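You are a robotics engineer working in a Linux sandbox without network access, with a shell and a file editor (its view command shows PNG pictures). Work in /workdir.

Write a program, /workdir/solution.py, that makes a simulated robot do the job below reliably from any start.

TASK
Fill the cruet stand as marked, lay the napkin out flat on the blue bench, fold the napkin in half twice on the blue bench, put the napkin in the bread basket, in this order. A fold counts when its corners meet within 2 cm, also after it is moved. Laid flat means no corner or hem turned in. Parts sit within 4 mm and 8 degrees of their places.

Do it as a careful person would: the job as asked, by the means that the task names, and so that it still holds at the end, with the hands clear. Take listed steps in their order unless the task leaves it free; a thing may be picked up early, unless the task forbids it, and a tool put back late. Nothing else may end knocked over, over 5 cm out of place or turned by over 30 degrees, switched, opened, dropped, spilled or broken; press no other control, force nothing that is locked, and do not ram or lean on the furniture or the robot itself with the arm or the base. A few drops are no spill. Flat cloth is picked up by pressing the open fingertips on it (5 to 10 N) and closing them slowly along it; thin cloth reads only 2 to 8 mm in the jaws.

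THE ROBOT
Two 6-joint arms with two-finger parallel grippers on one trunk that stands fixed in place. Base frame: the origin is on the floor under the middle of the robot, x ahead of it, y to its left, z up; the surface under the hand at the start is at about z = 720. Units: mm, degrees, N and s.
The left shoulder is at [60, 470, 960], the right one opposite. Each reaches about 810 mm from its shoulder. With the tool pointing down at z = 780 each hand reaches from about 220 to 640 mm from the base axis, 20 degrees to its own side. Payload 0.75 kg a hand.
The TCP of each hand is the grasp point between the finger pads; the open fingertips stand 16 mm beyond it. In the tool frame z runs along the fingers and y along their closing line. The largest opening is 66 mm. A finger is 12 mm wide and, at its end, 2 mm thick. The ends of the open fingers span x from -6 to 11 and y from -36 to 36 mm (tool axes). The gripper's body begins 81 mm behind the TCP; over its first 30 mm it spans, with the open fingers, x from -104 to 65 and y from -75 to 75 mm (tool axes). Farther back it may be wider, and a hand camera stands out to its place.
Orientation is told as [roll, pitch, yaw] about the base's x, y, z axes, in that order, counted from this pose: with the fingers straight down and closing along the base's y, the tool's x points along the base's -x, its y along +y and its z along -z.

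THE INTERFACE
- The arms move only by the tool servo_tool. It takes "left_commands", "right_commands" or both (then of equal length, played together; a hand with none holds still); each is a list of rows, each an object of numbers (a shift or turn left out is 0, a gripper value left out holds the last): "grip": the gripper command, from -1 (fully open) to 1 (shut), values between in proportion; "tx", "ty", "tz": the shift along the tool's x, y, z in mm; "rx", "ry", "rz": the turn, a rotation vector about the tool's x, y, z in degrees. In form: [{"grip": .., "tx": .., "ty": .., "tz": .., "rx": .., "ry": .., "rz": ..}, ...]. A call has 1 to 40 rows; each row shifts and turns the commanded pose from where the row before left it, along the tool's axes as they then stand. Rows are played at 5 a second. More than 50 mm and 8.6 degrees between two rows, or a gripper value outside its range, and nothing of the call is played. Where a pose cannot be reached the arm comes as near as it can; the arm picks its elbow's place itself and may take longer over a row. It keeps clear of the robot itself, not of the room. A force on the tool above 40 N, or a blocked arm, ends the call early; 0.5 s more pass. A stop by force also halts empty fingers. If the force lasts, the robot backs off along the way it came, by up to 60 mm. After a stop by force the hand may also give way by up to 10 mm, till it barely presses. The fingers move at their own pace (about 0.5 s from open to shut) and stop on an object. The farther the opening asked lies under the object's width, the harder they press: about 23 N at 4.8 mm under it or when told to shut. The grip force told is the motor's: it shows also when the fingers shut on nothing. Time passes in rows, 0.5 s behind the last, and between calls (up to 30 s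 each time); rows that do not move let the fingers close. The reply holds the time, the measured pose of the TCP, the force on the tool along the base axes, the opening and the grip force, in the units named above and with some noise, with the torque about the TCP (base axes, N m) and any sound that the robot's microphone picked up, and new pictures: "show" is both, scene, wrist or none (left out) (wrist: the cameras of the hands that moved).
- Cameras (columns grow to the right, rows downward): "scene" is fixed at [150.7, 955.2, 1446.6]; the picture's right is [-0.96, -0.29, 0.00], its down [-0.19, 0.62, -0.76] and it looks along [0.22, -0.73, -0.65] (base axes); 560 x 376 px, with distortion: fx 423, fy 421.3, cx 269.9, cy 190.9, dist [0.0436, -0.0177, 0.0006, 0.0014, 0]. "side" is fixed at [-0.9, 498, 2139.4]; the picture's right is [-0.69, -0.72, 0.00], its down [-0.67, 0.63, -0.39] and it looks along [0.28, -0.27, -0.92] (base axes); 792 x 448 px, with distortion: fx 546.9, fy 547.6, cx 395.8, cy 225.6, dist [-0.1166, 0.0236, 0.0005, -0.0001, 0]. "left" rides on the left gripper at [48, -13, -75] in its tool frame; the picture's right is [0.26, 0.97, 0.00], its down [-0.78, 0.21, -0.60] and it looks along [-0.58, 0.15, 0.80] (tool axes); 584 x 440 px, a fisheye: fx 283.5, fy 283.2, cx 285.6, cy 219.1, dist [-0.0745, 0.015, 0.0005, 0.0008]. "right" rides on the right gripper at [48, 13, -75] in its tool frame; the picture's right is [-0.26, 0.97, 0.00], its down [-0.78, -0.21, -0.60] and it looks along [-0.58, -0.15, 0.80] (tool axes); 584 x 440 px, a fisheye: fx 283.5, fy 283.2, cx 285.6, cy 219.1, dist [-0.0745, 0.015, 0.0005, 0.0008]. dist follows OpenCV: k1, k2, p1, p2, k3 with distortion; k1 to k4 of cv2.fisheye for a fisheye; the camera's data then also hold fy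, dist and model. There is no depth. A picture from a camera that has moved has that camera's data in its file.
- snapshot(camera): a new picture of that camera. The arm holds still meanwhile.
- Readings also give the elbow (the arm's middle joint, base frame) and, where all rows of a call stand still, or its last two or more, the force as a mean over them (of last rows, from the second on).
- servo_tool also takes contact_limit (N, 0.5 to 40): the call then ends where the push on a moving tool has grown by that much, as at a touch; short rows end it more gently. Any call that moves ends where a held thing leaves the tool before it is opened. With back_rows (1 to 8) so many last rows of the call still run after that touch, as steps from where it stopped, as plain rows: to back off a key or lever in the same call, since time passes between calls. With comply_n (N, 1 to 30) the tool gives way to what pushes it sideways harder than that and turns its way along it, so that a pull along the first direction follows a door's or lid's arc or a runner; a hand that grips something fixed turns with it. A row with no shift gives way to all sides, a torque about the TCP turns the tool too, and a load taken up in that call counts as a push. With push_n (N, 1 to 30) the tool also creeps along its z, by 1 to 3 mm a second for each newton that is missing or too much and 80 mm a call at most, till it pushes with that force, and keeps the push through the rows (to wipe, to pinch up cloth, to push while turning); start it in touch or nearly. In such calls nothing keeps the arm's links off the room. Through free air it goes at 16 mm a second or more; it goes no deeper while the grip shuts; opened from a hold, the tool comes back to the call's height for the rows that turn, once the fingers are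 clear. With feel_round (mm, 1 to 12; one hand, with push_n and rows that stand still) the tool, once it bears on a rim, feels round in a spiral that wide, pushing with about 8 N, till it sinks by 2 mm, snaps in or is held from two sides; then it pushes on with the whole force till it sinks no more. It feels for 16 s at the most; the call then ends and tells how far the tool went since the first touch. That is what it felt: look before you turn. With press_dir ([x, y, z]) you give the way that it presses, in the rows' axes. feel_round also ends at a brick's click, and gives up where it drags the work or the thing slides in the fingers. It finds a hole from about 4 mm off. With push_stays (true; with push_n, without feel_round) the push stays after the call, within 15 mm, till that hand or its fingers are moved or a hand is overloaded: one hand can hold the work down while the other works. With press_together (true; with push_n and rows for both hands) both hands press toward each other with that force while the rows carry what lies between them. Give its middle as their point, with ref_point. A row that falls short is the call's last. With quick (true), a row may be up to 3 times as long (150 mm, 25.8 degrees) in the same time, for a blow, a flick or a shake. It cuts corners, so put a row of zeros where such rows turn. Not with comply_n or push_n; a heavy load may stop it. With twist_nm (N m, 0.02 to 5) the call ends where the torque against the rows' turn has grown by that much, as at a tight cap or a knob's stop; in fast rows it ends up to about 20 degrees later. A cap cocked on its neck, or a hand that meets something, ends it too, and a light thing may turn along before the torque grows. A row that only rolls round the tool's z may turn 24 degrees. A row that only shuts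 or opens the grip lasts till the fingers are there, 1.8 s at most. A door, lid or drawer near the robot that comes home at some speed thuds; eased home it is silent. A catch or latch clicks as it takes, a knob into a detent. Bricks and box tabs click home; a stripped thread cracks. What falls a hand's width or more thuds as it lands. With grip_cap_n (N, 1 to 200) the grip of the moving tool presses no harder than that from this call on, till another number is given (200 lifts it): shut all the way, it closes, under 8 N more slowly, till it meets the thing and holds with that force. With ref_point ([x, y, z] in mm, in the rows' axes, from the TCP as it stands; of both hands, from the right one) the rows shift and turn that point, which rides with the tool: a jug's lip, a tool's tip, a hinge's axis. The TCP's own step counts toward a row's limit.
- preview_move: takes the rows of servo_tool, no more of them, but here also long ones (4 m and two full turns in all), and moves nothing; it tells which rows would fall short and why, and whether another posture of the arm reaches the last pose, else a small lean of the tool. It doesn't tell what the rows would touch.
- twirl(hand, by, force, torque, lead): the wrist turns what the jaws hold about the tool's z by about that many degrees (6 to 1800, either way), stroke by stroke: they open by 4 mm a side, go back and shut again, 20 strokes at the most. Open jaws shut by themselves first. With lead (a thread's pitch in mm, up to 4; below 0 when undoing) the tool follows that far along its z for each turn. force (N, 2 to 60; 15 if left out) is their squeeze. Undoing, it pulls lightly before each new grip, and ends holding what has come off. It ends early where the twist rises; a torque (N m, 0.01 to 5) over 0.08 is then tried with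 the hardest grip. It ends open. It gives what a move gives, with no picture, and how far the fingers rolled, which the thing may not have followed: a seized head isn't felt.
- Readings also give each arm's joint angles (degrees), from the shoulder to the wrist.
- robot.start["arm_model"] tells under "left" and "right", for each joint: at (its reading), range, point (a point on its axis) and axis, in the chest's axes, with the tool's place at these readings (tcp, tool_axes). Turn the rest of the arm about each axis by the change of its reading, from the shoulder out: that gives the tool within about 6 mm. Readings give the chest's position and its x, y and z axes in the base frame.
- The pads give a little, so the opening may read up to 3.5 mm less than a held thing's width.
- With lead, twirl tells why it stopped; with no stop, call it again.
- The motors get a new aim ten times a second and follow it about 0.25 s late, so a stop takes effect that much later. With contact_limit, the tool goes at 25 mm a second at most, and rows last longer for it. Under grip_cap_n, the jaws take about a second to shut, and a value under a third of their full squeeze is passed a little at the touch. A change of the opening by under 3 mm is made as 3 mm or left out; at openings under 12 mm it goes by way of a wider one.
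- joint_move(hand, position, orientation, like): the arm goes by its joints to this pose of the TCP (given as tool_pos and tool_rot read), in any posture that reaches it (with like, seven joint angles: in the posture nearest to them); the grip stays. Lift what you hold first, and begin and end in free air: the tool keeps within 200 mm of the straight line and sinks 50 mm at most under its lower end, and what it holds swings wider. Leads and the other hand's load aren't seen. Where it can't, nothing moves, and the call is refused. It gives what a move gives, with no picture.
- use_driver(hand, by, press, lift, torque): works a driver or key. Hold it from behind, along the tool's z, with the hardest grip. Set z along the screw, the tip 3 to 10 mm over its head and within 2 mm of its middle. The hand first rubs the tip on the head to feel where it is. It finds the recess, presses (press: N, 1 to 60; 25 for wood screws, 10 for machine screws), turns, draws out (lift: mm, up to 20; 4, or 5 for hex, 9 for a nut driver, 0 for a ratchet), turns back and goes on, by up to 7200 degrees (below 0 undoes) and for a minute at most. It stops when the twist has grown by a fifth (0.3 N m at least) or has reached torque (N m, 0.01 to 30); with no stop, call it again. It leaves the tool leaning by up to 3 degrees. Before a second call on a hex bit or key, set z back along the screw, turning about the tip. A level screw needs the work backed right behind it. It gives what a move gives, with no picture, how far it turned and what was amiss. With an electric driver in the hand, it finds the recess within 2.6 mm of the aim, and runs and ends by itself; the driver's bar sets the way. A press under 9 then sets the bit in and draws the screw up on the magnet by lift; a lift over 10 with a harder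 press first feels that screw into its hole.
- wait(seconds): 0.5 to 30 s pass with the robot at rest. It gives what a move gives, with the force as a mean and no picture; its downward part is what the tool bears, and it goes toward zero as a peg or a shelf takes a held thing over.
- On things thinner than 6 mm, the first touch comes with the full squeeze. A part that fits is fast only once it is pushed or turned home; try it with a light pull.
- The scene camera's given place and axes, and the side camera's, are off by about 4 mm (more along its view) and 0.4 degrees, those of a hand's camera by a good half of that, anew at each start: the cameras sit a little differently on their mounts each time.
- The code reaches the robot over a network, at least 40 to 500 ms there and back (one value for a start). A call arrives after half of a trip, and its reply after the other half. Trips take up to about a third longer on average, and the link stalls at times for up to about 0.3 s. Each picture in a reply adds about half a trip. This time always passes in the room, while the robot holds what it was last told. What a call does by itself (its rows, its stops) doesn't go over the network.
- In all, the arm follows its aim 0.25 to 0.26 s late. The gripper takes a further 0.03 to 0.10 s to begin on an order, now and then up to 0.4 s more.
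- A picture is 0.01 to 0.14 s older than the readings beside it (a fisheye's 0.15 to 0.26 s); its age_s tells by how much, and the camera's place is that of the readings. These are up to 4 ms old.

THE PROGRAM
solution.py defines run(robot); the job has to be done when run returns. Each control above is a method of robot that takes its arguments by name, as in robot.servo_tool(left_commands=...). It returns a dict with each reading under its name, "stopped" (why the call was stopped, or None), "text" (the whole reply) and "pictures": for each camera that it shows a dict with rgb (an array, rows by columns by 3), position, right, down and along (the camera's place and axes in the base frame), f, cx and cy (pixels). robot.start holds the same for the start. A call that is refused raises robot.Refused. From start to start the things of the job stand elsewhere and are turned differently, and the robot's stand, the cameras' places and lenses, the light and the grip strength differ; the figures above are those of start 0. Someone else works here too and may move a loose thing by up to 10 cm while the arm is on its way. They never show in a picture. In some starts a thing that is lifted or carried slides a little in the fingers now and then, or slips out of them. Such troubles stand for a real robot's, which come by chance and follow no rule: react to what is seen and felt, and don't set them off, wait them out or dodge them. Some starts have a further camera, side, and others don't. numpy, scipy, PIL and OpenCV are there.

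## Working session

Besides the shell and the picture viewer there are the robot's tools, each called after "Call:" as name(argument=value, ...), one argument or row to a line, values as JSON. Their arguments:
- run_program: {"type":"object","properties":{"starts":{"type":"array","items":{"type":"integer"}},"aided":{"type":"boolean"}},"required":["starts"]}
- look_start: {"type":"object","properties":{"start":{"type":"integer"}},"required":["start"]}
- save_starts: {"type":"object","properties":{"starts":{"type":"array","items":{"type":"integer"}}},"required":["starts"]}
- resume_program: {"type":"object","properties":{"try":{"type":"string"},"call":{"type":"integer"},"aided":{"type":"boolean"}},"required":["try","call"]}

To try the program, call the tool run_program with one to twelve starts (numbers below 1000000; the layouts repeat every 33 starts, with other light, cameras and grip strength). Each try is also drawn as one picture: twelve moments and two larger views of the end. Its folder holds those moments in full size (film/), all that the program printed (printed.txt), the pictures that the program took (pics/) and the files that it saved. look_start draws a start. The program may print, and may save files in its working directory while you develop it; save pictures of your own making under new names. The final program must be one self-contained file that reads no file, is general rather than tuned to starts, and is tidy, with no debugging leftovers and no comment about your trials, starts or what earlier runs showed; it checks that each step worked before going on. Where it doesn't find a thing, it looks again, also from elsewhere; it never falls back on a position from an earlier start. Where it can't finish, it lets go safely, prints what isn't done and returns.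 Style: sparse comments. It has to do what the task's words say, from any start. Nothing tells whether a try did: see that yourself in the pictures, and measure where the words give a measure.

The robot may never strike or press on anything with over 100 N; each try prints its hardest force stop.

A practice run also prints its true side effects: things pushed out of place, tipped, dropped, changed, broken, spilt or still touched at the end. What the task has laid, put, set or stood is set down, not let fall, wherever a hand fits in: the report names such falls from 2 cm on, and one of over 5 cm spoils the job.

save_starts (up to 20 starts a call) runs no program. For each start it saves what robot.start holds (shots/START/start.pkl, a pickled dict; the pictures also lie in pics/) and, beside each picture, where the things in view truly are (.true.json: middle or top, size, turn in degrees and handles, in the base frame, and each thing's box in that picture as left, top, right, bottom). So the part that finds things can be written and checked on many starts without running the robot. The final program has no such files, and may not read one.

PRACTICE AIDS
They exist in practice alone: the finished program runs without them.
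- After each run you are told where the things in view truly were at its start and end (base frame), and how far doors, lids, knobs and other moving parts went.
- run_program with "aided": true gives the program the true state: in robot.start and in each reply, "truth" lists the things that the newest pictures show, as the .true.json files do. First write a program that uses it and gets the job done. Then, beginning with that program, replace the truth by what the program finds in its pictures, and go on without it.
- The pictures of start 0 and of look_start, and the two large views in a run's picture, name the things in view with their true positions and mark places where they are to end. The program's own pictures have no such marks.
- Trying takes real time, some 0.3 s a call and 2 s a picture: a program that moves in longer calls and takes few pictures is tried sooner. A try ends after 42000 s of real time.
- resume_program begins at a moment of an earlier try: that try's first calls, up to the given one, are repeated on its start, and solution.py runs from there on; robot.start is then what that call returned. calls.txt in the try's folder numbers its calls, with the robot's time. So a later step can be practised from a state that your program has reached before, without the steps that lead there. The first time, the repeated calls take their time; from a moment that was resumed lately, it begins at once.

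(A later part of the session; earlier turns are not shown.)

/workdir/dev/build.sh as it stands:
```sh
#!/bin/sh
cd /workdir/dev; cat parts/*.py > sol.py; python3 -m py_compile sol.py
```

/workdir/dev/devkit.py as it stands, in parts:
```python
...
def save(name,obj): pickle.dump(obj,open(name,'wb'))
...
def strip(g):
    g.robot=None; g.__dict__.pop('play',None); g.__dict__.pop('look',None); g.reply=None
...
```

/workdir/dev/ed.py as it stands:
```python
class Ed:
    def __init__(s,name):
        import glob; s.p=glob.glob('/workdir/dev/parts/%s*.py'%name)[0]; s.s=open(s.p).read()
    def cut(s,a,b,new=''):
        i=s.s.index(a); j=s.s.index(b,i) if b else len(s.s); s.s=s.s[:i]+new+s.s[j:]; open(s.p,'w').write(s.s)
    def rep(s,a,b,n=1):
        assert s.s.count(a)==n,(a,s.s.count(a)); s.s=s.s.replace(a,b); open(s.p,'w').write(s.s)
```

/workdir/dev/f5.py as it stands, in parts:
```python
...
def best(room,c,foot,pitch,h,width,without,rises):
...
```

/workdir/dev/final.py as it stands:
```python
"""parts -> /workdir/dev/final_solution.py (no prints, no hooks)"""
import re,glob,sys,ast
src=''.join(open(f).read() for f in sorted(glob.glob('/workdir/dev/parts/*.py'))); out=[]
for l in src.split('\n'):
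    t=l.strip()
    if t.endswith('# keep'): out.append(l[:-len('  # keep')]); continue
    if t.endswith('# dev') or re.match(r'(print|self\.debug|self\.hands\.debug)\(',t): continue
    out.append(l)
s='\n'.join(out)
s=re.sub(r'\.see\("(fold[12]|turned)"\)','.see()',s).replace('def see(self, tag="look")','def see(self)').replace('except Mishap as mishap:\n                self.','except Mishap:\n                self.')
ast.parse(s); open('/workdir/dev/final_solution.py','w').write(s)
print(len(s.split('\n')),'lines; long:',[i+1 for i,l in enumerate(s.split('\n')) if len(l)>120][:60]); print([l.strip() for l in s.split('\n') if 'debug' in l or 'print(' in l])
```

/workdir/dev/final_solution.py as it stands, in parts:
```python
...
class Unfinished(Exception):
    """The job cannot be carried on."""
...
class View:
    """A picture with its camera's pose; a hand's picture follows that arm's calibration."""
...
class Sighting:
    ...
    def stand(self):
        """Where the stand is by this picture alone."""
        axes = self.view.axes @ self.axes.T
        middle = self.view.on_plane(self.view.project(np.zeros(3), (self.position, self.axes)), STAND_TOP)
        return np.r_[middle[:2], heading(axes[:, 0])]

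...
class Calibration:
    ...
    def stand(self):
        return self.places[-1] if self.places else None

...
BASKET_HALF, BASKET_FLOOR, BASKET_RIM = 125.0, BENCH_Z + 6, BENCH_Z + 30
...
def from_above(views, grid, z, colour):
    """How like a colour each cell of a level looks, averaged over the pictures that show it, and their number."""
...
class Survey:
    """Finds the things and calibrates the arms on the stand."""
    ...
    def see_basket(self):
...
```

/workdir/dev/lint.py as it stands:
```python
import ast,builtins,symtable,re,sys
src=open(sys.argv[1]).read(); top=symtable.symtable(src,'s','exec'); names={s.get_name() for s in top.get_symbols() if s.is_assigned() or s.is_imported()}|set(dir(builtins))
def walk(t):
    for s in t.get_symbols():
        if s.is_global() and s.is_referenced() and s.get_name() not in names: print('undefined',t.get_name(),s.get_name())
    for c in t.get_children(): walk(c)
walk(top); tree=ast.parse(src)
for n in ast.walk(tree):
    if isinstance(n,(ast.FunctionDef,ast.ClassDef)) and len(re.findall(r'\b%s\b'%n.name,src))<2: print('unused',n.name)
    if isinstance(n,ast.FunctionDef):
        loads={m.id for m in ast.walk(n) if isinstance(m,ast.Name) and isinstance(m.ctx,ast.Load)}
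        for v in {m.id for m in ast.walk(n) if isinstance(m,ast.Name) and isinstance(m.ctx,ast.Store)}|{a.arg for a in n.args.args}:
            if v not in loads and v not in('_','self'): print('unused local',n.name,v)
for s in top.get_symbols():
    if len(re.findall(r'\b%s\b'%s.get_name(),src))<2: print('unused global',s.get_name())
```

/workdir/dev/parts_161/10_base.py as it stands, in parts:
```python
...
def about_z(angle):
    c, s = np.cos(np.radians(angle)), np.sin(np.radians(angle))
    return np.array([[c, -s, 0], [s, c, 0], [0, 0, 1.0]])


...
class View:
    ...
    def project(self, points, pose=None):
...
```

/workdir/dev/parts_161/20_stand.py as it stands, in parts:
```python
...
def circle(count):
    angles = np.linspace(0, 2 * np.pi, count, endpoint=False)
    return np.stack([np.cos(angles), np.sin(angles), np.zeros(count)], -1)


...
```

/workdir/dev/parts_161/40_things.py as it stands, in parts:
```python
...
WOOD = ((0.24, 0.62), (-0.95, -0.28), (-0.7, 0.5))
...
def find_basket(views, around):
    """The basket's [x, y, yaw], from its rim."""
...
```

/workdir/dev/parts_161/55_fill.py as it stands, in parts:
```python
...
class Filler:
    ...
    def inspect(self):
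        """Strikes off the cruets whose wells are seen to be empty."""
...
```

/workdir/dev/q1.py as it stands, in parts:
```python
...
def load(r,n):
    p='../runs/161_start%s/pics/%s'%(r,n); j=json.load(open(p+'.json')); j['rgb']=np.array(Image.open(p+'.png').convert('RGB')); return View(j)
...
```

View /workdir/dev/o.png

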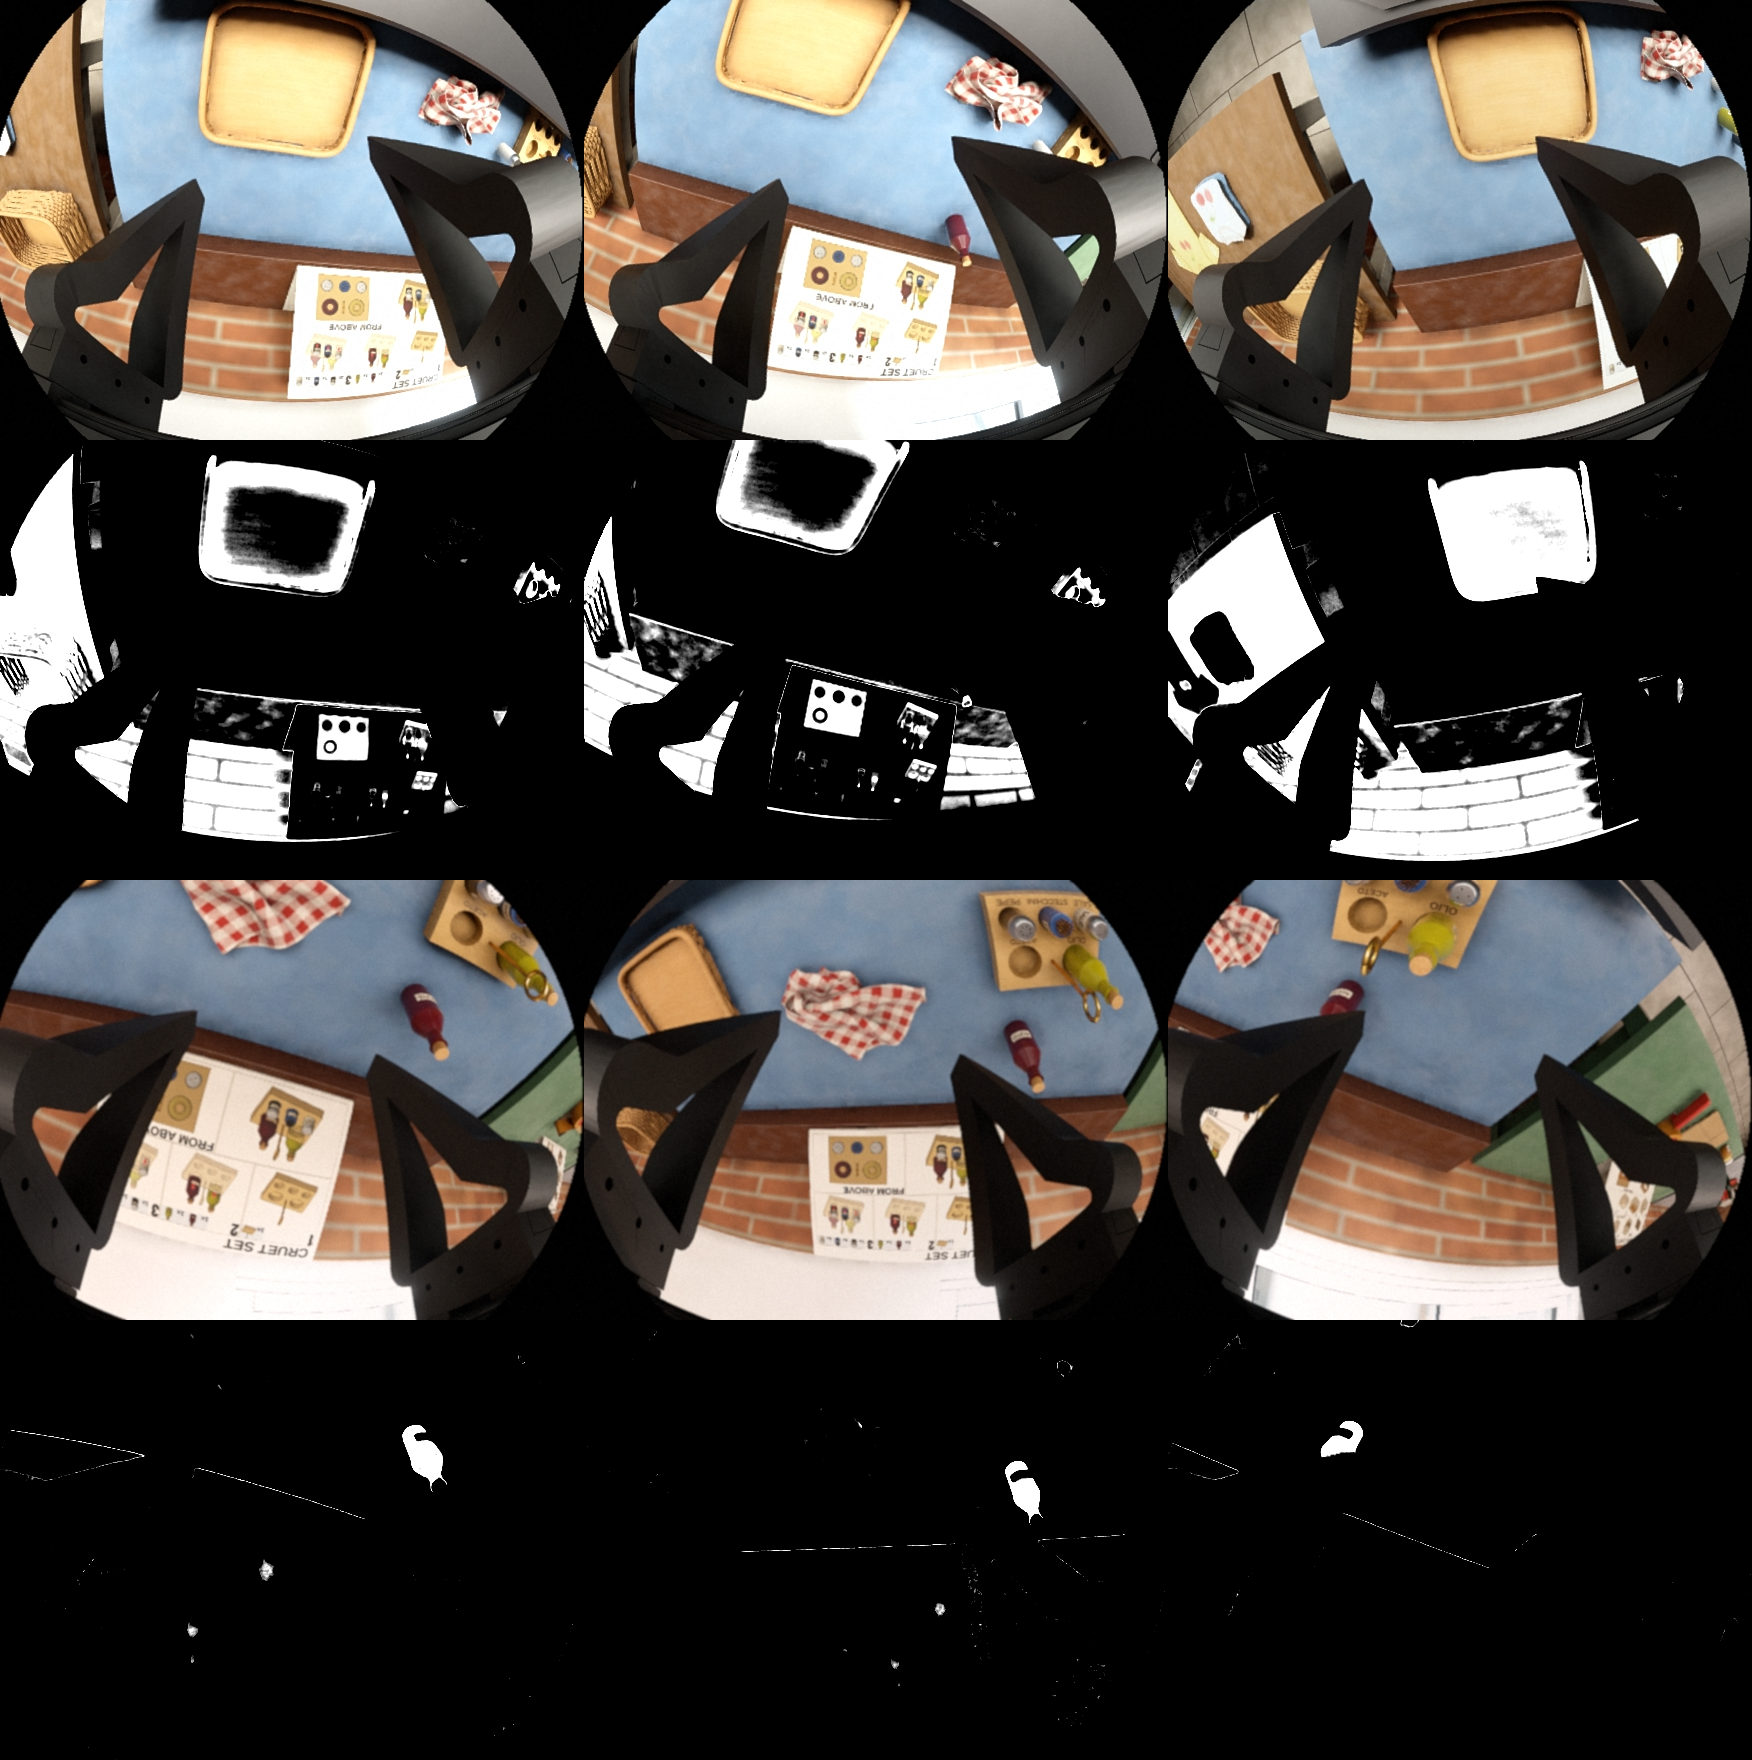

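```bash
cd /workdir/dev; cmp final_161.py ../solution.py && echo same; grep -n "WOOD" parts/*.py; sed -n '/^def find_basket/,/^def [a-z_]*(.*):$/p' parts/40_things.py | head -90; cat q1.py | head -50
```

```text
same
parts/40_things.py:7:WOOD = ((0.24, 0.62), (-0.95, -0.28), (-0.7, 0.5))
parts/40_things.py:236:    wood, count = from_above(views, grid, BASKET_RIM - 3, WOOD)
parts/55_fill.py:425:            wood = np.minimum(likeness(view, WOOD), 1 - likeness(view, cruet.lit))
def find_basket(views, around):
    """The basket's [x, y, yaw], from its rim."""
    grid = Grid(around - 330, around + 330, 2.0)
    wood, count = from_above(views, grid, BASKET_RIM - 3, WOOD)
    seen, best = np.float32(count > 0), (0.8, None)
    for yaw in np.arange(-44, 45, 2.0):
        local = np.abs((np.stack(np.indices((185, 185)), -1) - 92) * 2.0 @ about_z(yaw)[:2, :2]) - (BASKET_HALF - 40)
        beyond = outside(local[..., 0], local[..., 1]) - 40
        rim, outer = np.float32((beyond < 0) & (beyond > -12)), np.float32((beyond > 0) & (beyond < 12))
        mean = lambda weight: (cv2.matchTemplate(wood, weight, cv2.TM_CCORR)
                               / np.maximum(cv2.matchTemplate(seen, weight, cv2.TM_CCORR), 0.6 * weight.sum()))
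        score = 1.5 * (mean(rim) - mean(outer))
        cell = np.unravel_index(np.argmax(score), score.shape)
        best = max(best, (score[cell], np.r_[grid.point(np.array(cell) + 92), yaw]), key=lambda entry: entry[0])
    return best[1]
import sol,json,glob
from sol import *
from PIL import Image
def load(r,n):
    p='../runs/161_start%s/pics/%s'%(r,n); j=json.load(open(p+'.json')); j['rgb']=np.array(Image.open(p+'.png').convert('RGB')); return View(j)
sol.blind=lambda v,*a:np.zeros(v.rgb.shape[:2],np.uint8)
if __name__=='__main__':
    g=lambda a:np.repeat((a*255).astype(np.uint8)[...,None],3,2)
    V=[load(89,n+'_right') for n in('077','080','084')]; W=[load(85,n+'_left') for n in('975','978','981')]
    im=np.vstack([np.hstack([v.rgb for v in V]),np.hstack([g(likeness(v,WOOD)) for v in V]),np.hstack([v.rgb for v in W]),np.hstack([g(likeness(v,CRUETS[1].body)) for v in W])])
    Image.fromarray(im).save('o.png',compress_level=1)
```

```bash
cd /workdir/dev; grep -n "tried\|range(45)" parts/55_fill.py; sed -n '/def next_move/,/^    def [a-z_]*(.*):$/p' parts/55_fill.py | head -60; grep -n -A45 "range(45)" parts/55_fill.py | head -90; sed -n '/^def stow/,/^def /p' parts/75_scoop.py | head -70; grep -n -A40 "def stow" parts/80_job.py
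```

```text
13:        self.tried, self.relayed, self.doubted, self.regripped, self.failed, self.righted = [], [], [], [], [], []
390:        for cruet in sorted(CRUETS, key=lambda cruet: self.tried.count(cruet) // 3):
391:            if cruet in room.loose and cruet not in room.lying and self.tried.count(cruet) < 9:
411:        self.tried.append(cruet)
433:        for _ in range(45):
    def next_move(self):
        """The cruet to take next, its grasp, and whether it can go straight to its well."""
        room, plans = self.room, []
        for cruet in sorted(CRUETS, key=lambda cruet: self.tried.count(cruet) // 3):
            if cruet in room.loose and cruet not in room.lying and self.tried.count(cruet) < 9:
                space, grasp = self.plan(cruet, room.seat(cruet))
                print("plan", cruet.name, round(space, 1), grasp)
                if space > 3.5:
                    return cruet, grasp, True
                spare, other = self.plan(cruet, self.free_spot())
                if spare > 3.5 and norm(room.loose[cruet] - self.free_spot()) > 60 and cruet not in self.relayed:
                    return cruet, other, False
                plans += [(space, cruet, grasp)] if space > -1 else []
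        return (*max(plans, key=lambda plan: plan[0])[1:], True) if plans else (None, None, False)

    def recover(self):
433:        for _ in range(45):
434-            try:
435-                if len(room.feet()) < len(CRUETS):
436-                    self.search([])
437-                self.make_way()
438-                fallen = min(room.lying, key=self.righted.count, default=None)
439-                cruet, *plan = [None] if fallen and self.righted.count(fallen) < 2 else self.next_move()
440-                if cruet:
441-                    self.move_cruet(cruet, *plan)
442-                elif fallen and self.righted.count(fallen) < 10:
443-                    self.stand_up(fallen)
444-                elif searches < 3:
445-                    room.doubtful, searches = {cruet: room.forget(cruet) for cruet in list(room.loose)}, searches + 1
446-                else:
447-                    break
448-                if len(room.seated) == len(CRUETS):
449-                    self.inspect()
450-            except Mishap as mishap:
451-                print("mishap", mishap)
452-                self.recover()
453-            if len(room.seated) == len(CRUETS):
454-                return
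455-        raise Unfinished("not in the cruet stand: " + ", ".join(c.name for c in CRUETS if c not in room.seated))
456-
457-
458-def opening(cruet):
459-    return min(66, 2 * cruet.radius + 18)
460-
461-
462-def shows(view, room, cruet):
463-    """Whether nothing known hides the cruet in this picture."""
464-    pixels = view.project(np.vstack(cruet.rings(room.loose[cruet], more=8)))
465-    return sample(room.hidden(view, but=cruet), pixels, 1).max() == 0
67:    def stow(self, square):
68-        self.survey.park(self.hands.rig.left)
69-        self.survey.see_basket()
70-        square = self.folder.face_basket(square)
71-        for aside, thickness in ((0, 2.15), (12, 2.15), (-12, 2.05), (6, 1.7), (-6, 1.7)):
72-            self.tip = square.upright[0]
73-            require(square.is_square(), "the folds came open")
74-            if self.folder.stow(square, aside, thickness):
75-                break
76-            square = self.hands.see("turned")
77-        square = self.folder.see_stowed()
78-        self.tip = square.upright[0]
79-        print("sides", square.sides, square.area / SIDE ** 2)
80-        require(square.is_square(), "the folds came open")
81-        require(square.sides[1] < SIDE / 2 + 8 and square.area < 0.265 * SIDE ** 2, "the layers have slid apart")
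82-        self.judge_stack(self.top_offset(square, 0, -self.weave, BASKET_FLOOR + 5))
83-
84-
85-class Job:
86-    def __init__(self, robot):
87-        self.rig = Rig(robot)
88-        self.survey = Survey(self.rig)
89-        self.mover = Mover(self.rig, self.survey)
90-        self.filler = Filler(self.rig, self.survey, self.mover)
91-        self.hands = Hands(self.rig, self.survey)
92-        self.folder = Folder(self.hands)
93-
94-    def do_napkin(self):
95-        tip = None
96-        for count in range(ATTEMPTS):
97-            if self.rig.reply["time_s"] > 0.85 * PATIENCE:
98-                break
99-            attempt = Attempt(self.folder, min(count, 2.5))
100-            try:
101-                attempt.fold_once(Flattener(self.hands, () if tip is None else self.hands.undo(tip)).flatten())
102-                return attempt.stow(attempt.fold_again())
103-            except Mishap as mishap:
104-                print("mishap", mishap)
105-                self.hands.put_down()
106-                tip = attempt.tip
107-        raise Unfinished("the napkin is not folded in the basket")
```

```bash
cd /workdir/dev; grep -n -B12 -A14 "find_basket(" parts/4[5-9]*.py parts/[5-9]*.py | cut -d- -f2- | head -120; grep -n -A48 "def stow" parts/75_scoop.py; for r in 81 82 83 84 85 86 87 88 89 90; do echo $r $(grep -m2 -i "basket" ../runs/161_start$r/printed.txt | tr '\n' '|' | cut -c1-200); done; ls ../runs/161_start89 ../runs/161_start89/pics | grep -v json | tr '\n' ' ' | cut -c1-900
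```

```text
112-        for x, across, yaw in [(400, 160, 30), (560, 130, 0), (620, -130, -15), (450, -170, -45)]:
113-            target = [x - shift / 2, self.room.stand[1] + across + np.sign(across) * shift, BENCH_Z]
114-            pose = viewpoint(left, target, yaw + shift / 4, 28, 400)
115-            views.append(self.see(left, within_reach(left, np.r_[max(pose[0], 290), pose[1:]])))
116-        return views
117-
118-    def see_basket(self):
119-        right, room = self.rig.right, self.room
120-        views = []
121-        for target in ([] if room.basket is None else [room.basket[:2]]) + [
122-                np.array([x, room.stand[1] + across]) for x, across in ((380, -580), (420, -440), (360, -720))]:
123-            views.append(self.see(right, self.overview(right, target)))
2:], target)
125-            if found is not None:
126-                room.basket = found
127-                return views
128-        raise Unfinished("the bread basket was not found")
129-
130-    def begin(self):
131-        """Calibrates both arms and finds the stand, the ledge and the basket; returns the left hand's pictures."""
132-        (left, right), room = self.rig.arms, self.room
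133-        self.park(right)
134-        views = [self.find_stand()]
135-        views += self.calibrate(left, self.near_poses(left), 7)
136-        for _ in range(3):
137-            places = len(self.calibration.places)
138-            self.park(left)
324:    def stow(self, napkin, aside, thickness):
325-        """Draws the stack by its crease over the rim into the basket; tells whether it got hold of it."""
326-        arm, basket = self.rig.right, self.room.basket
327-        _, _, near, far = napkin.upright
328-        crease = Scoop(arm, near, far - near, napkin.middle)
329-        rim = Scoop(arm, basket[:2] + BASKET_HALF * toward(basket[2] + 90), toward(basket[2]), napkin.middle)
330-        crease.grasp, rim.grasp = norm(far - near) / 2 + aside, aside
331-        self.together([crease], lambda s: [s.pose(-16, height, s.gape) for height in (200, 20)], 160, crease.gape)
332-        self.slide_in(crease, 0, 16, SWAY)
333-        if not thickness < self.clamp(crease, 16) < 5:
334-            self.give_back([crease])
335-            self.together([crease], lambda s: [s.pose(-28, 150, 28, slope=80)], 160)
336-            return False
337-        route = [crease.pose(crease.deep, 45)] + [rim.pose(*step[:2], slope=step[2]) for step in OVER_RIM]
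338-        self.together([rim], lambda s: route + [s.pose(-186, 24, slope=58)], 70)
339-        self.debug("laid")  # dev
340-        self.jaws([rim], lambda s, width: s.pose(-186, 22, width, slope=62), 0, 18)
341-        self.together([rim], lambda s: [s.pose(*at, 18, slope=72) for at in ((-200, 28), (-210, 45), (-210, 100))], 50)
342-        return True
343-
344-    def see_stowed(self):
345-        arm, basket = self.rig.right, self.room.basket
346-        pose = viewpoint(arm, at_height(basket, BASKET_FLOOR), basket[2], 5, 330)
347-        napkin = Napkin([self.survey.see(arm, pose + [aside, 0, 0, 0, 0, 0]) for aside in (-40, 40)],
348-                        self.room, BASKET_FLOOR + 6)
349-        if napkin.area < 0.08 * SIDE ** 2 or not self.room.in_basket(napkin.outline):
350-            raise Mishap("the napkin is not in the basket")
351-        self.hands.debug("stowed", napkin)
352-        return napkin
81 The cruet stand is filled and the folded napkin is in the bread basket.|
82 The cruet stand is filled and the folded napkin is in the bread basket.|
83 The cruet stand is filled and the folded napkin is in the bread basket.|
84 The cruet stand is filled and the folded napkin is in the bread basket.|
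85 Stopped: not in the cruet stand: vinegar flask. Not done: filling the cruet stand; making room on the bench; spreading and folding the napkin and putting it in the basket; putting the stand and the ba
86 The cruet stand is filled and the folded napkin is in the bread basket.|
87 The cruet stand is filled and the folded napkin is in the bread basket.|
88 The cruet stand is filled and the folded napkin is in the bread basket.|
89 Stopped: the bread basket was not found. Not done: filling the cruet stand; making room on the bench; spreading and folding the napkin and putting it in the basket; putting the stand and the basket ba
90 Stopped: practice time is over. Not done: spreading and folding the napkin and putting it in the basket; putting the stand and the basket back.|
../runs/161_start89: calls.txt film film.png out.txt pics printed.txt solution.py  ../runs/161_start89/pics: 000_left.png 000_right.png 000_scene.png 000_side.png 005_left.png 009_left.png 012_left.png 016_left.png 020_left.png 024_left.png 027_left.png 031_left.png 036_right.png 040_right.png 043_right.png 047_right.png 050_right.png 054_right.png 059_left.png 063_left.png 066_left.png 070_left.png 073_left.png 077_right.png 080_right.png 084_right.png 
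grep: parts/4[5-9]*.py: No such file or directory
```

```bash
cd /workdir/dev; nproc; grep -n "find_basket(" parts/*.py; cat > q2.py <<'E'
import q1,sol,glob,re,os,inspect,numpy as np,cv2
from multiprocessing import Pool
cv2.setNumThreads(1)
src=inspect.getsource(sol.find_basket).replace('def find_basket(views, around)','def fb(views, around, WOOD)').replace('(0.8, None)','(0.0, None)').replace('return best[1]','return best')
exec(src,sol.__dict__)
def one(r):
    t=[l.strip()[:400] for l in open('../runs/161_start%d/out.txt'%r) if 'basket' in l and '[' in l]
    tr=re.findall(r'basket[^\[]*(\[[^\]]*\][^;]{0,25})',' '.join(l for l in open('../runs/161_start%d/out.txt'%r)))[:1]
    ns=sorted(int(os.path.basename(p).split('_')[0]) for p in glob.glob('../runs/161_start%d/pics/*_right.png'%r))
    ns=[n for n in ns if n>70][:3 if r==89 else 1]
    out=['%d truth %s'%(r,tr)]
    for n in ns:
        v=q1.load(r,'%03d_right'%n)
        res=[sol.fb([v],np.array([380.,-320]),w) for w in (sol.WOOD,sol.WOOD[:2]+((-0.7,0.9),),sol.WOOD[:2]+((-1.5,0.9),))]
        out.append('  %d '%n+' | '.join('%.2f %s'%(s,p) for s,p in res))
    return '\n'.join(out)
with Pool(4) as p:
    for o in p.imap(one,range(81,91)): print(o,flush=True)
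E
timeout 60 python3 q2.py
```

```text
2
parts/40_things.py:233:def find_basket(views, around):
parts/50_survey.py:124:            found = find_basket(views[-2:], target)
81 truth []
  77 1.23 [ 418. -222.    2.] | 1.23 [ 418. -222.    2.] | 1.23 [ 418. -222.    2.]
82 truth []
  79 1.13 [ 330. -332.    2.] | 1.13 [ 330. -332.    2.] | 1.15 [ 330. -332.    2.]
83 truth []
  77 1.32 [ 362. -352.    2.] | 1.32 [ 362. -352.    2.] | 1.32 [ 362. -352.    2.]
84 truth ['[167. 168. 170. 164.] [2. 2. 2. 4.] [4. 3.] [1']
  77 1.21 [ 370. -382.   -2.] | 1.21 [ 370. -382.   -2.] | 1.22 [ 372. -382.   -2.]
85 truth []
  78 1.30 [ 358. -252.    4.] | 1.30 [ 358. -252.    4.] | 1.30 [ 358. -252.    4.]
86 truth []
  76 1.08 [ 348. -280.    2.] | 1.08 [ 348. -280.    2.] | 1.08 [ 348. -280.    2.]
87 truth ['[181. 166. 168. 160.] [ 2.  0.  1. 14.] [12.  ']
  77 0.69 [ 338. -176.   -4.] | 0.69 [ 338. -176.   -4.] | 0.70 [ 338. -176.   -4.]
88 truth []
  76 1.19 [ 424. -232.   -2.] | 1.19 [ 424. -232.   -2.] | 1.19 [ 424. -232.   -2.]
89 truth []
  77 0.73 [ 276. -334.    2.] | 0.73 [ 276. -334.    2.] | 0.85 [ 276. -334.    2.]
  80 0.75 [ 274. -340.    4.] | 0.75 [ 274. -340.    4.] | 0.77 [ 274. -342.    2.]
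  84 0.74 [ 300. -326.    2.] | 0.74 [ 300. -326.    2.] | 0.74 [ 336. -326.    2.]
90 truth ['[167. 166. 172. 169.] [2. 4. 3. 2.] [4. 3.] [1']
  77 0.99 [ 298. -218.   -2.] | 0.99 [ 298. -218.   -2.] | 1.00 [ 300. -220.   -4.]
```

```bash
cd /workdir/dev; cat > q3.py <<'E'
import q1,sol,glob,re,os,inspect,numpy as np,cv2
from PIL import Image
src=inspect.getsource(sol.find_basket).replace('def find_basket(views, around)','def fb(views, around)').replace('(0.8, None)','(0.0, None)').replace('return best[1]','return best')
exec(src,sol.__dict__)
ims=[]
for r,ns,ar in [(89,['077_right'],(380,-320)),(89,['077_right','080_right'],(420,-180)),(89,['080_right','084_right'],(360,-460)),(89,['005_left'],(420,250)),(89,['059_left'],(420,250)),(85,['975_left'],(420,250)),(89,['036_right'],(420,100)),(89,['047_right'],(420,100))]:
    V=[q1.load(r,n) for n in ns]; s,p=sol.fb(V,np.array(ar,float)); print(r,ns,round(float(s),2),p)
    im=V[-1].rgb.copy()
    if p is not None:
        t=np.linspace(-1,1,30); H=np.ones(2)*sol.BASKET_HALF
        loc=np.vstack([np.c_[t,t*0+k] for k in(-1,1)]+[np.c_[t*0+k,t] for k in(-1,1)])*H
        P=np.c_[loc@sol.about_z(p[2])[:2,:2].T+p[:2],np.full(len(loc),sol.BASKET_RIM-3)]
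        for q in V[-1].project(P):
            if np.all(np.isfinite(q)) and np.abs(q).max()<2000: cv2.circle(im,(int(q[0]),int(q[1])),2,(255,0,0),-1)
    cv2.putText(im,'%.2f'%s,(10,40),0,1.2,(255,255,0),3); ims.append(cv2.resize(im,None,fx=.7,fy=.7))
Image.fromarray(np.vstack([np.hstack(ims[:4]),np.hstack(ims[4:])])).save('o2.png',compress_level=1)
E
timeout 40 python3 q3.py
```

```text
89 ['077_right'] 0.73 [ 276. -334.    2.]
89 ['077_right', '080_right'] 0.49 [ 330. -326.    2.]
89 ['080_right', '084_right'] 0.57 [ 340. -328.    2.]
89 ['005_left'] 0.2 [348. 212.   6.]
89 ['059_left'] 0.22 [340. 212.   4.]
85 ['975_left'] 0.57 [282. 360.  10.]
89 ['036_right'] 0.18 [330. 238.  10.]
89 ['047_right'] 0.16 [338. 244.  26.]
```

View /workdir/dev/o2.png

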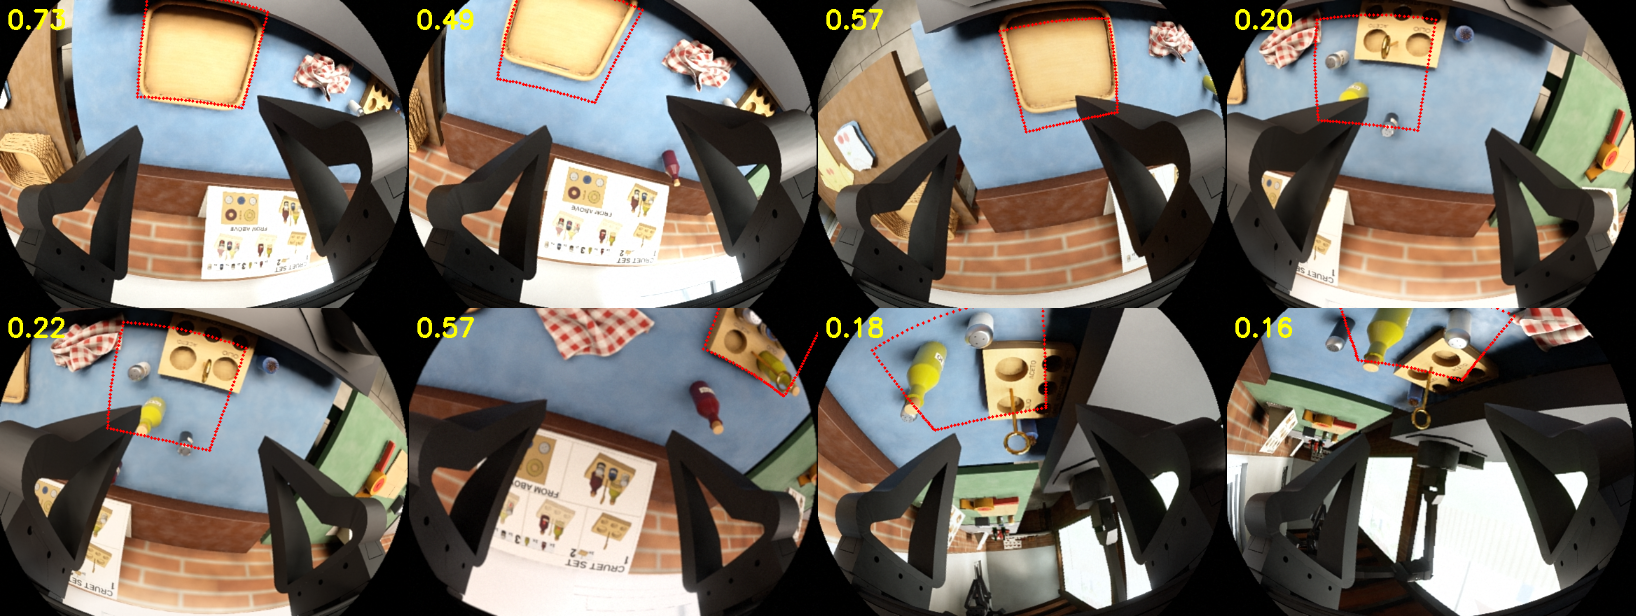

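```bash
cd /workdir/dev; cat > e162.py <<'E'
from ed import Ed
e=Ed('40')
e.rep("WOOD = ((0.24, 0.62), (-0.95, -0.28), (-0.7, 0.5))\n","WOOD = ((0.24, 0.62), (-0.95, -0.28), (-0.7, 0.5))\nHARSHLY_LIT_WOOD = (*WOOD[:2], (-1.5, 0.9))\n")
e.rep("def find_basket(views, around):","def find_basket(views, around, colour=WOOD, least=0.8):")
e.rep("from_above(views, grid, BASKET_RIM - 3, WOOD)","from_above(views, grid, BASKET_RIM - 3, colour)")
e.rep("seen, best = np.float32(count > 0), (0.8, None)\n    for yaw in np.arange(-44, 45, 2.0):\n        local = np.abs((np.stack(np.indices((185","seen, best = np.float32(count > 0), (least, None)\n    for yaw in np.arange(-44, 45, 2.0):\n        local = np.abs((np.stack(np.indices((185")
e=Ed('50')
e.rep("""        views = []
        for target in ([] if room.basket is None else [room.basket[:2]]) + [
                np.array([x, room.stand[1] + across]) for x, across in ((380, -580), (420, -440), (360, -720))]:
""","""        views, targets = [], [] if room.basket is None else [room.basket[:2]]
        targets += [np.array([x, room.stand[1] + across]) for x, across in ((380, -580), (420, -440), (360, -720))]
        for target in targets:
""")
e.rep("""        raise Unfinished("the bread basket was not found")""","""        for view, target in zip(views, targets):
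            found = find_basket([view], target, HARSHLY_LIT_WOOD, 0.65)
            if found is not None:
                room.basket = found
                return views
        raise Unfinished("the bread basket was not found")""")
e=Ed('55')
e.rep("self.tried.count(cruet) < 9:","self.tried.count(cruet) < 16:")
e.rep("for _ in range(45):","for _ in range(60):")
E
python3 e162.py && bash build.sh >/dev/null && python3 final.py && python3 lint.py final_solution.py; diff final_161.py final_solution.py
cat > q4.py <<'E'
import json,numpy as np,types,final_solution as F
from PIL import Image
F.blind=lambda v,*a:np.zeros(v.rgb.shape[:2],np.uint8)
def load(r,n):
    p='../runs/161_start%s/pics/%s'%(r,n); j=json.load(open(p+'.json')); j['rgb']=np.array(Image.open(p+'.png').convert('RGB')); return F.View(j)
N=types.SimpleNamespace
for r,ns in [(89,['077_right','080_right','084_right']),(83,['077_right']),(89,['036_right','047_right','005_left'])]:
    it=iter(ns)
    s=N(rig=N(right=None),room=N(basket=None,stand=np.array([300.,260,0])),see=lambda a,p:load(r,next(it)),overview=lambda a,t:None)
    try: print(r,len(F.Survey.see_basket(s)),s.room.basket)
    except F.Unfinished as x: print(r,'unfinished:',x)
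E
timeout 40 python3 q4.py && cp final_solution.py ../solution.py; cmp final_solution.py ../solution.py && echo installed; cd /workdir; python3 -c "import solution; print(solution.run)"; grep -n "open(\|print(\|truth\|practice\|pickle\|imwrite\|\.save(\|^import\|^from\|#" solution.py | head -40; wc -l solution.py
```

```text
3198 lines; long: []
['print("Stopped: %s. Not done: %s." % (trouble, "; ".join(list(steps)[index:])))', 'print("The cruet stand is filled and the folded napkin is in the bread basket.")']
842a843
> HARSHLY_LIT_WOOD = (*WOOD[:2], (-1.5, 0.9))
1068c1069
< def find_basket(views, around):
---
> def find_basket(views, around, colour=WOOD, least=0.8):
1071,1072c1072,1073
<     wood, count = from_above(views, grid, BASKET_RIM - 3, WOOD)
<     seen, best = np.float32(count > 0), (0.8, None)
---
>     wood, count = from_above(views, grid, BASKET_RIM - 3, colour)
>     seen, best = np.float32(count > 0), (least, None)
1202,1204c1203,1205
<         views = []
<         for target in ([] if room.basket is None else [room.basket[:2]]) + [
<                 np.array([x, room.stand[1] + across]) for x, across in ((380, -580), (420, -440), (360, -720))]:
---
>         views, targets = [], [] if room.basket is None else [room.basket[:2]]
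>         targets += [np.array([x, room.stand[1] + across]) for x, across in ((380, -580), (420, -440), (360, -720))]
>         for target in targets:
1209a1211,1215
>         for view, target in zip(views, targets):
>             found = find_basket([view], target, HARSHLY_LIT_WOOD, 0.65)
>             if found is not None:
>                 room.basket = found
>                 return views
1700c1706
<             if cruet in room.loose and cruet not in room.lying and self.tried.count(cruet) < 9:
---
>             if cruet in room.loose and cruet not in room.lying and self.tried.count(cruet) < 16:
1740c1746
<         for _ in range(45):
---
>         for _ in range(60):
89 3 [ 276. -334.    2.]
83 1 [ 362. -352.    2.]
89 unfinished: the bread basket was not found
installed
<function run at 0x7f0dfe5b2520>
2:import contextlib
3:import functools
4:import itertools
5:import re
7:import cv2
8:import numpy as np
9:from scipy import ndimage
10:from scipy.optimize import least_squares
11:from scipy.spatial import cKDTree
12:from scipy.spatial.transform import Rotation
16:SOFTNESS = np.array([0.33, 0.2, 0.15, 0.4, 0.4, 0.4])  # degrees a newton metre
28:# ---------------------------------------------------------------- geometry
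88:# ---------------------------------------------------------------- cameras
183:# ---------------------------------------------------------------- arms
197:        self.errors = np.zeros(15)  # joint zeros, the camera's shift and turn on its mount, the shoulder's shift
198:        self.cast = 1.0  # by how much the camera's green outweighs its blue
255:        # a stretched elbow may come back bent the wrong way
351:            # bunched cloth that settles in the jaws is told as lost
412:# ---------------------------------------------------------------- seeing: edges and masks
472:# ---------------------------------------------------------------- the cruet stand
479:# The wells as they are marked, with the lettering upright: OLIO, ACETO; SALE, STECCHINI, PEPE.
665:# ---------------------------------------------------------------- clearance
740:        self.loose, self.lying = {}, {}  # the feet of the cruets on the bench, and the axes of those that lie
741:        self.doubtful = {}  # where cruets seemed to stand that could not be taken
797:        told = hand_shape(arm.side, int(width)) @ axes.T + position  # the robot guards itself by its readings
838:# ---------------------------------------------------------------- seeing the cruets, the ledge and the basket
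840:# Colours are ranges of log(red / green), log(blue / green) and log(green), counted from the bench's colour.
1086:# ---------------------------------------------------------------- looking around
1252:# ---------------------------------------------------------------- making room on the bench
1254:ZONE = 250.0  # the napkin needs the bench clear this far to each side
1255:BASKET_OUT = 390.0  # nearer than this, the hand cannot lay the napkin in
1256:LEEWAY = 34.0  # how far from its place the stand may be left
1338:# ---------------------------------------------------------------- filling the stand
1347:        self.held = self.foot = self.axis = self.bands = None  # the cruet in the hand, and how it sits there
1780:# ---------------------------------------------------------------- seeing the napkin
1783:BLUNT = 29.0  # a tip that is wider than this is turned in
1784:CHECK = 29.3  # the period of the checks; the napkin's midlines are borders between stripes
1785:CHECK_TINT = 1.19  # green over blue in the red checks
1980:    def is_open(self):
1986:        return (self.is_open() and self.area > 0.975 * SIDE ** 2 and self.sides.min() > SIDE - 15 - slack
3197 solution.py
```

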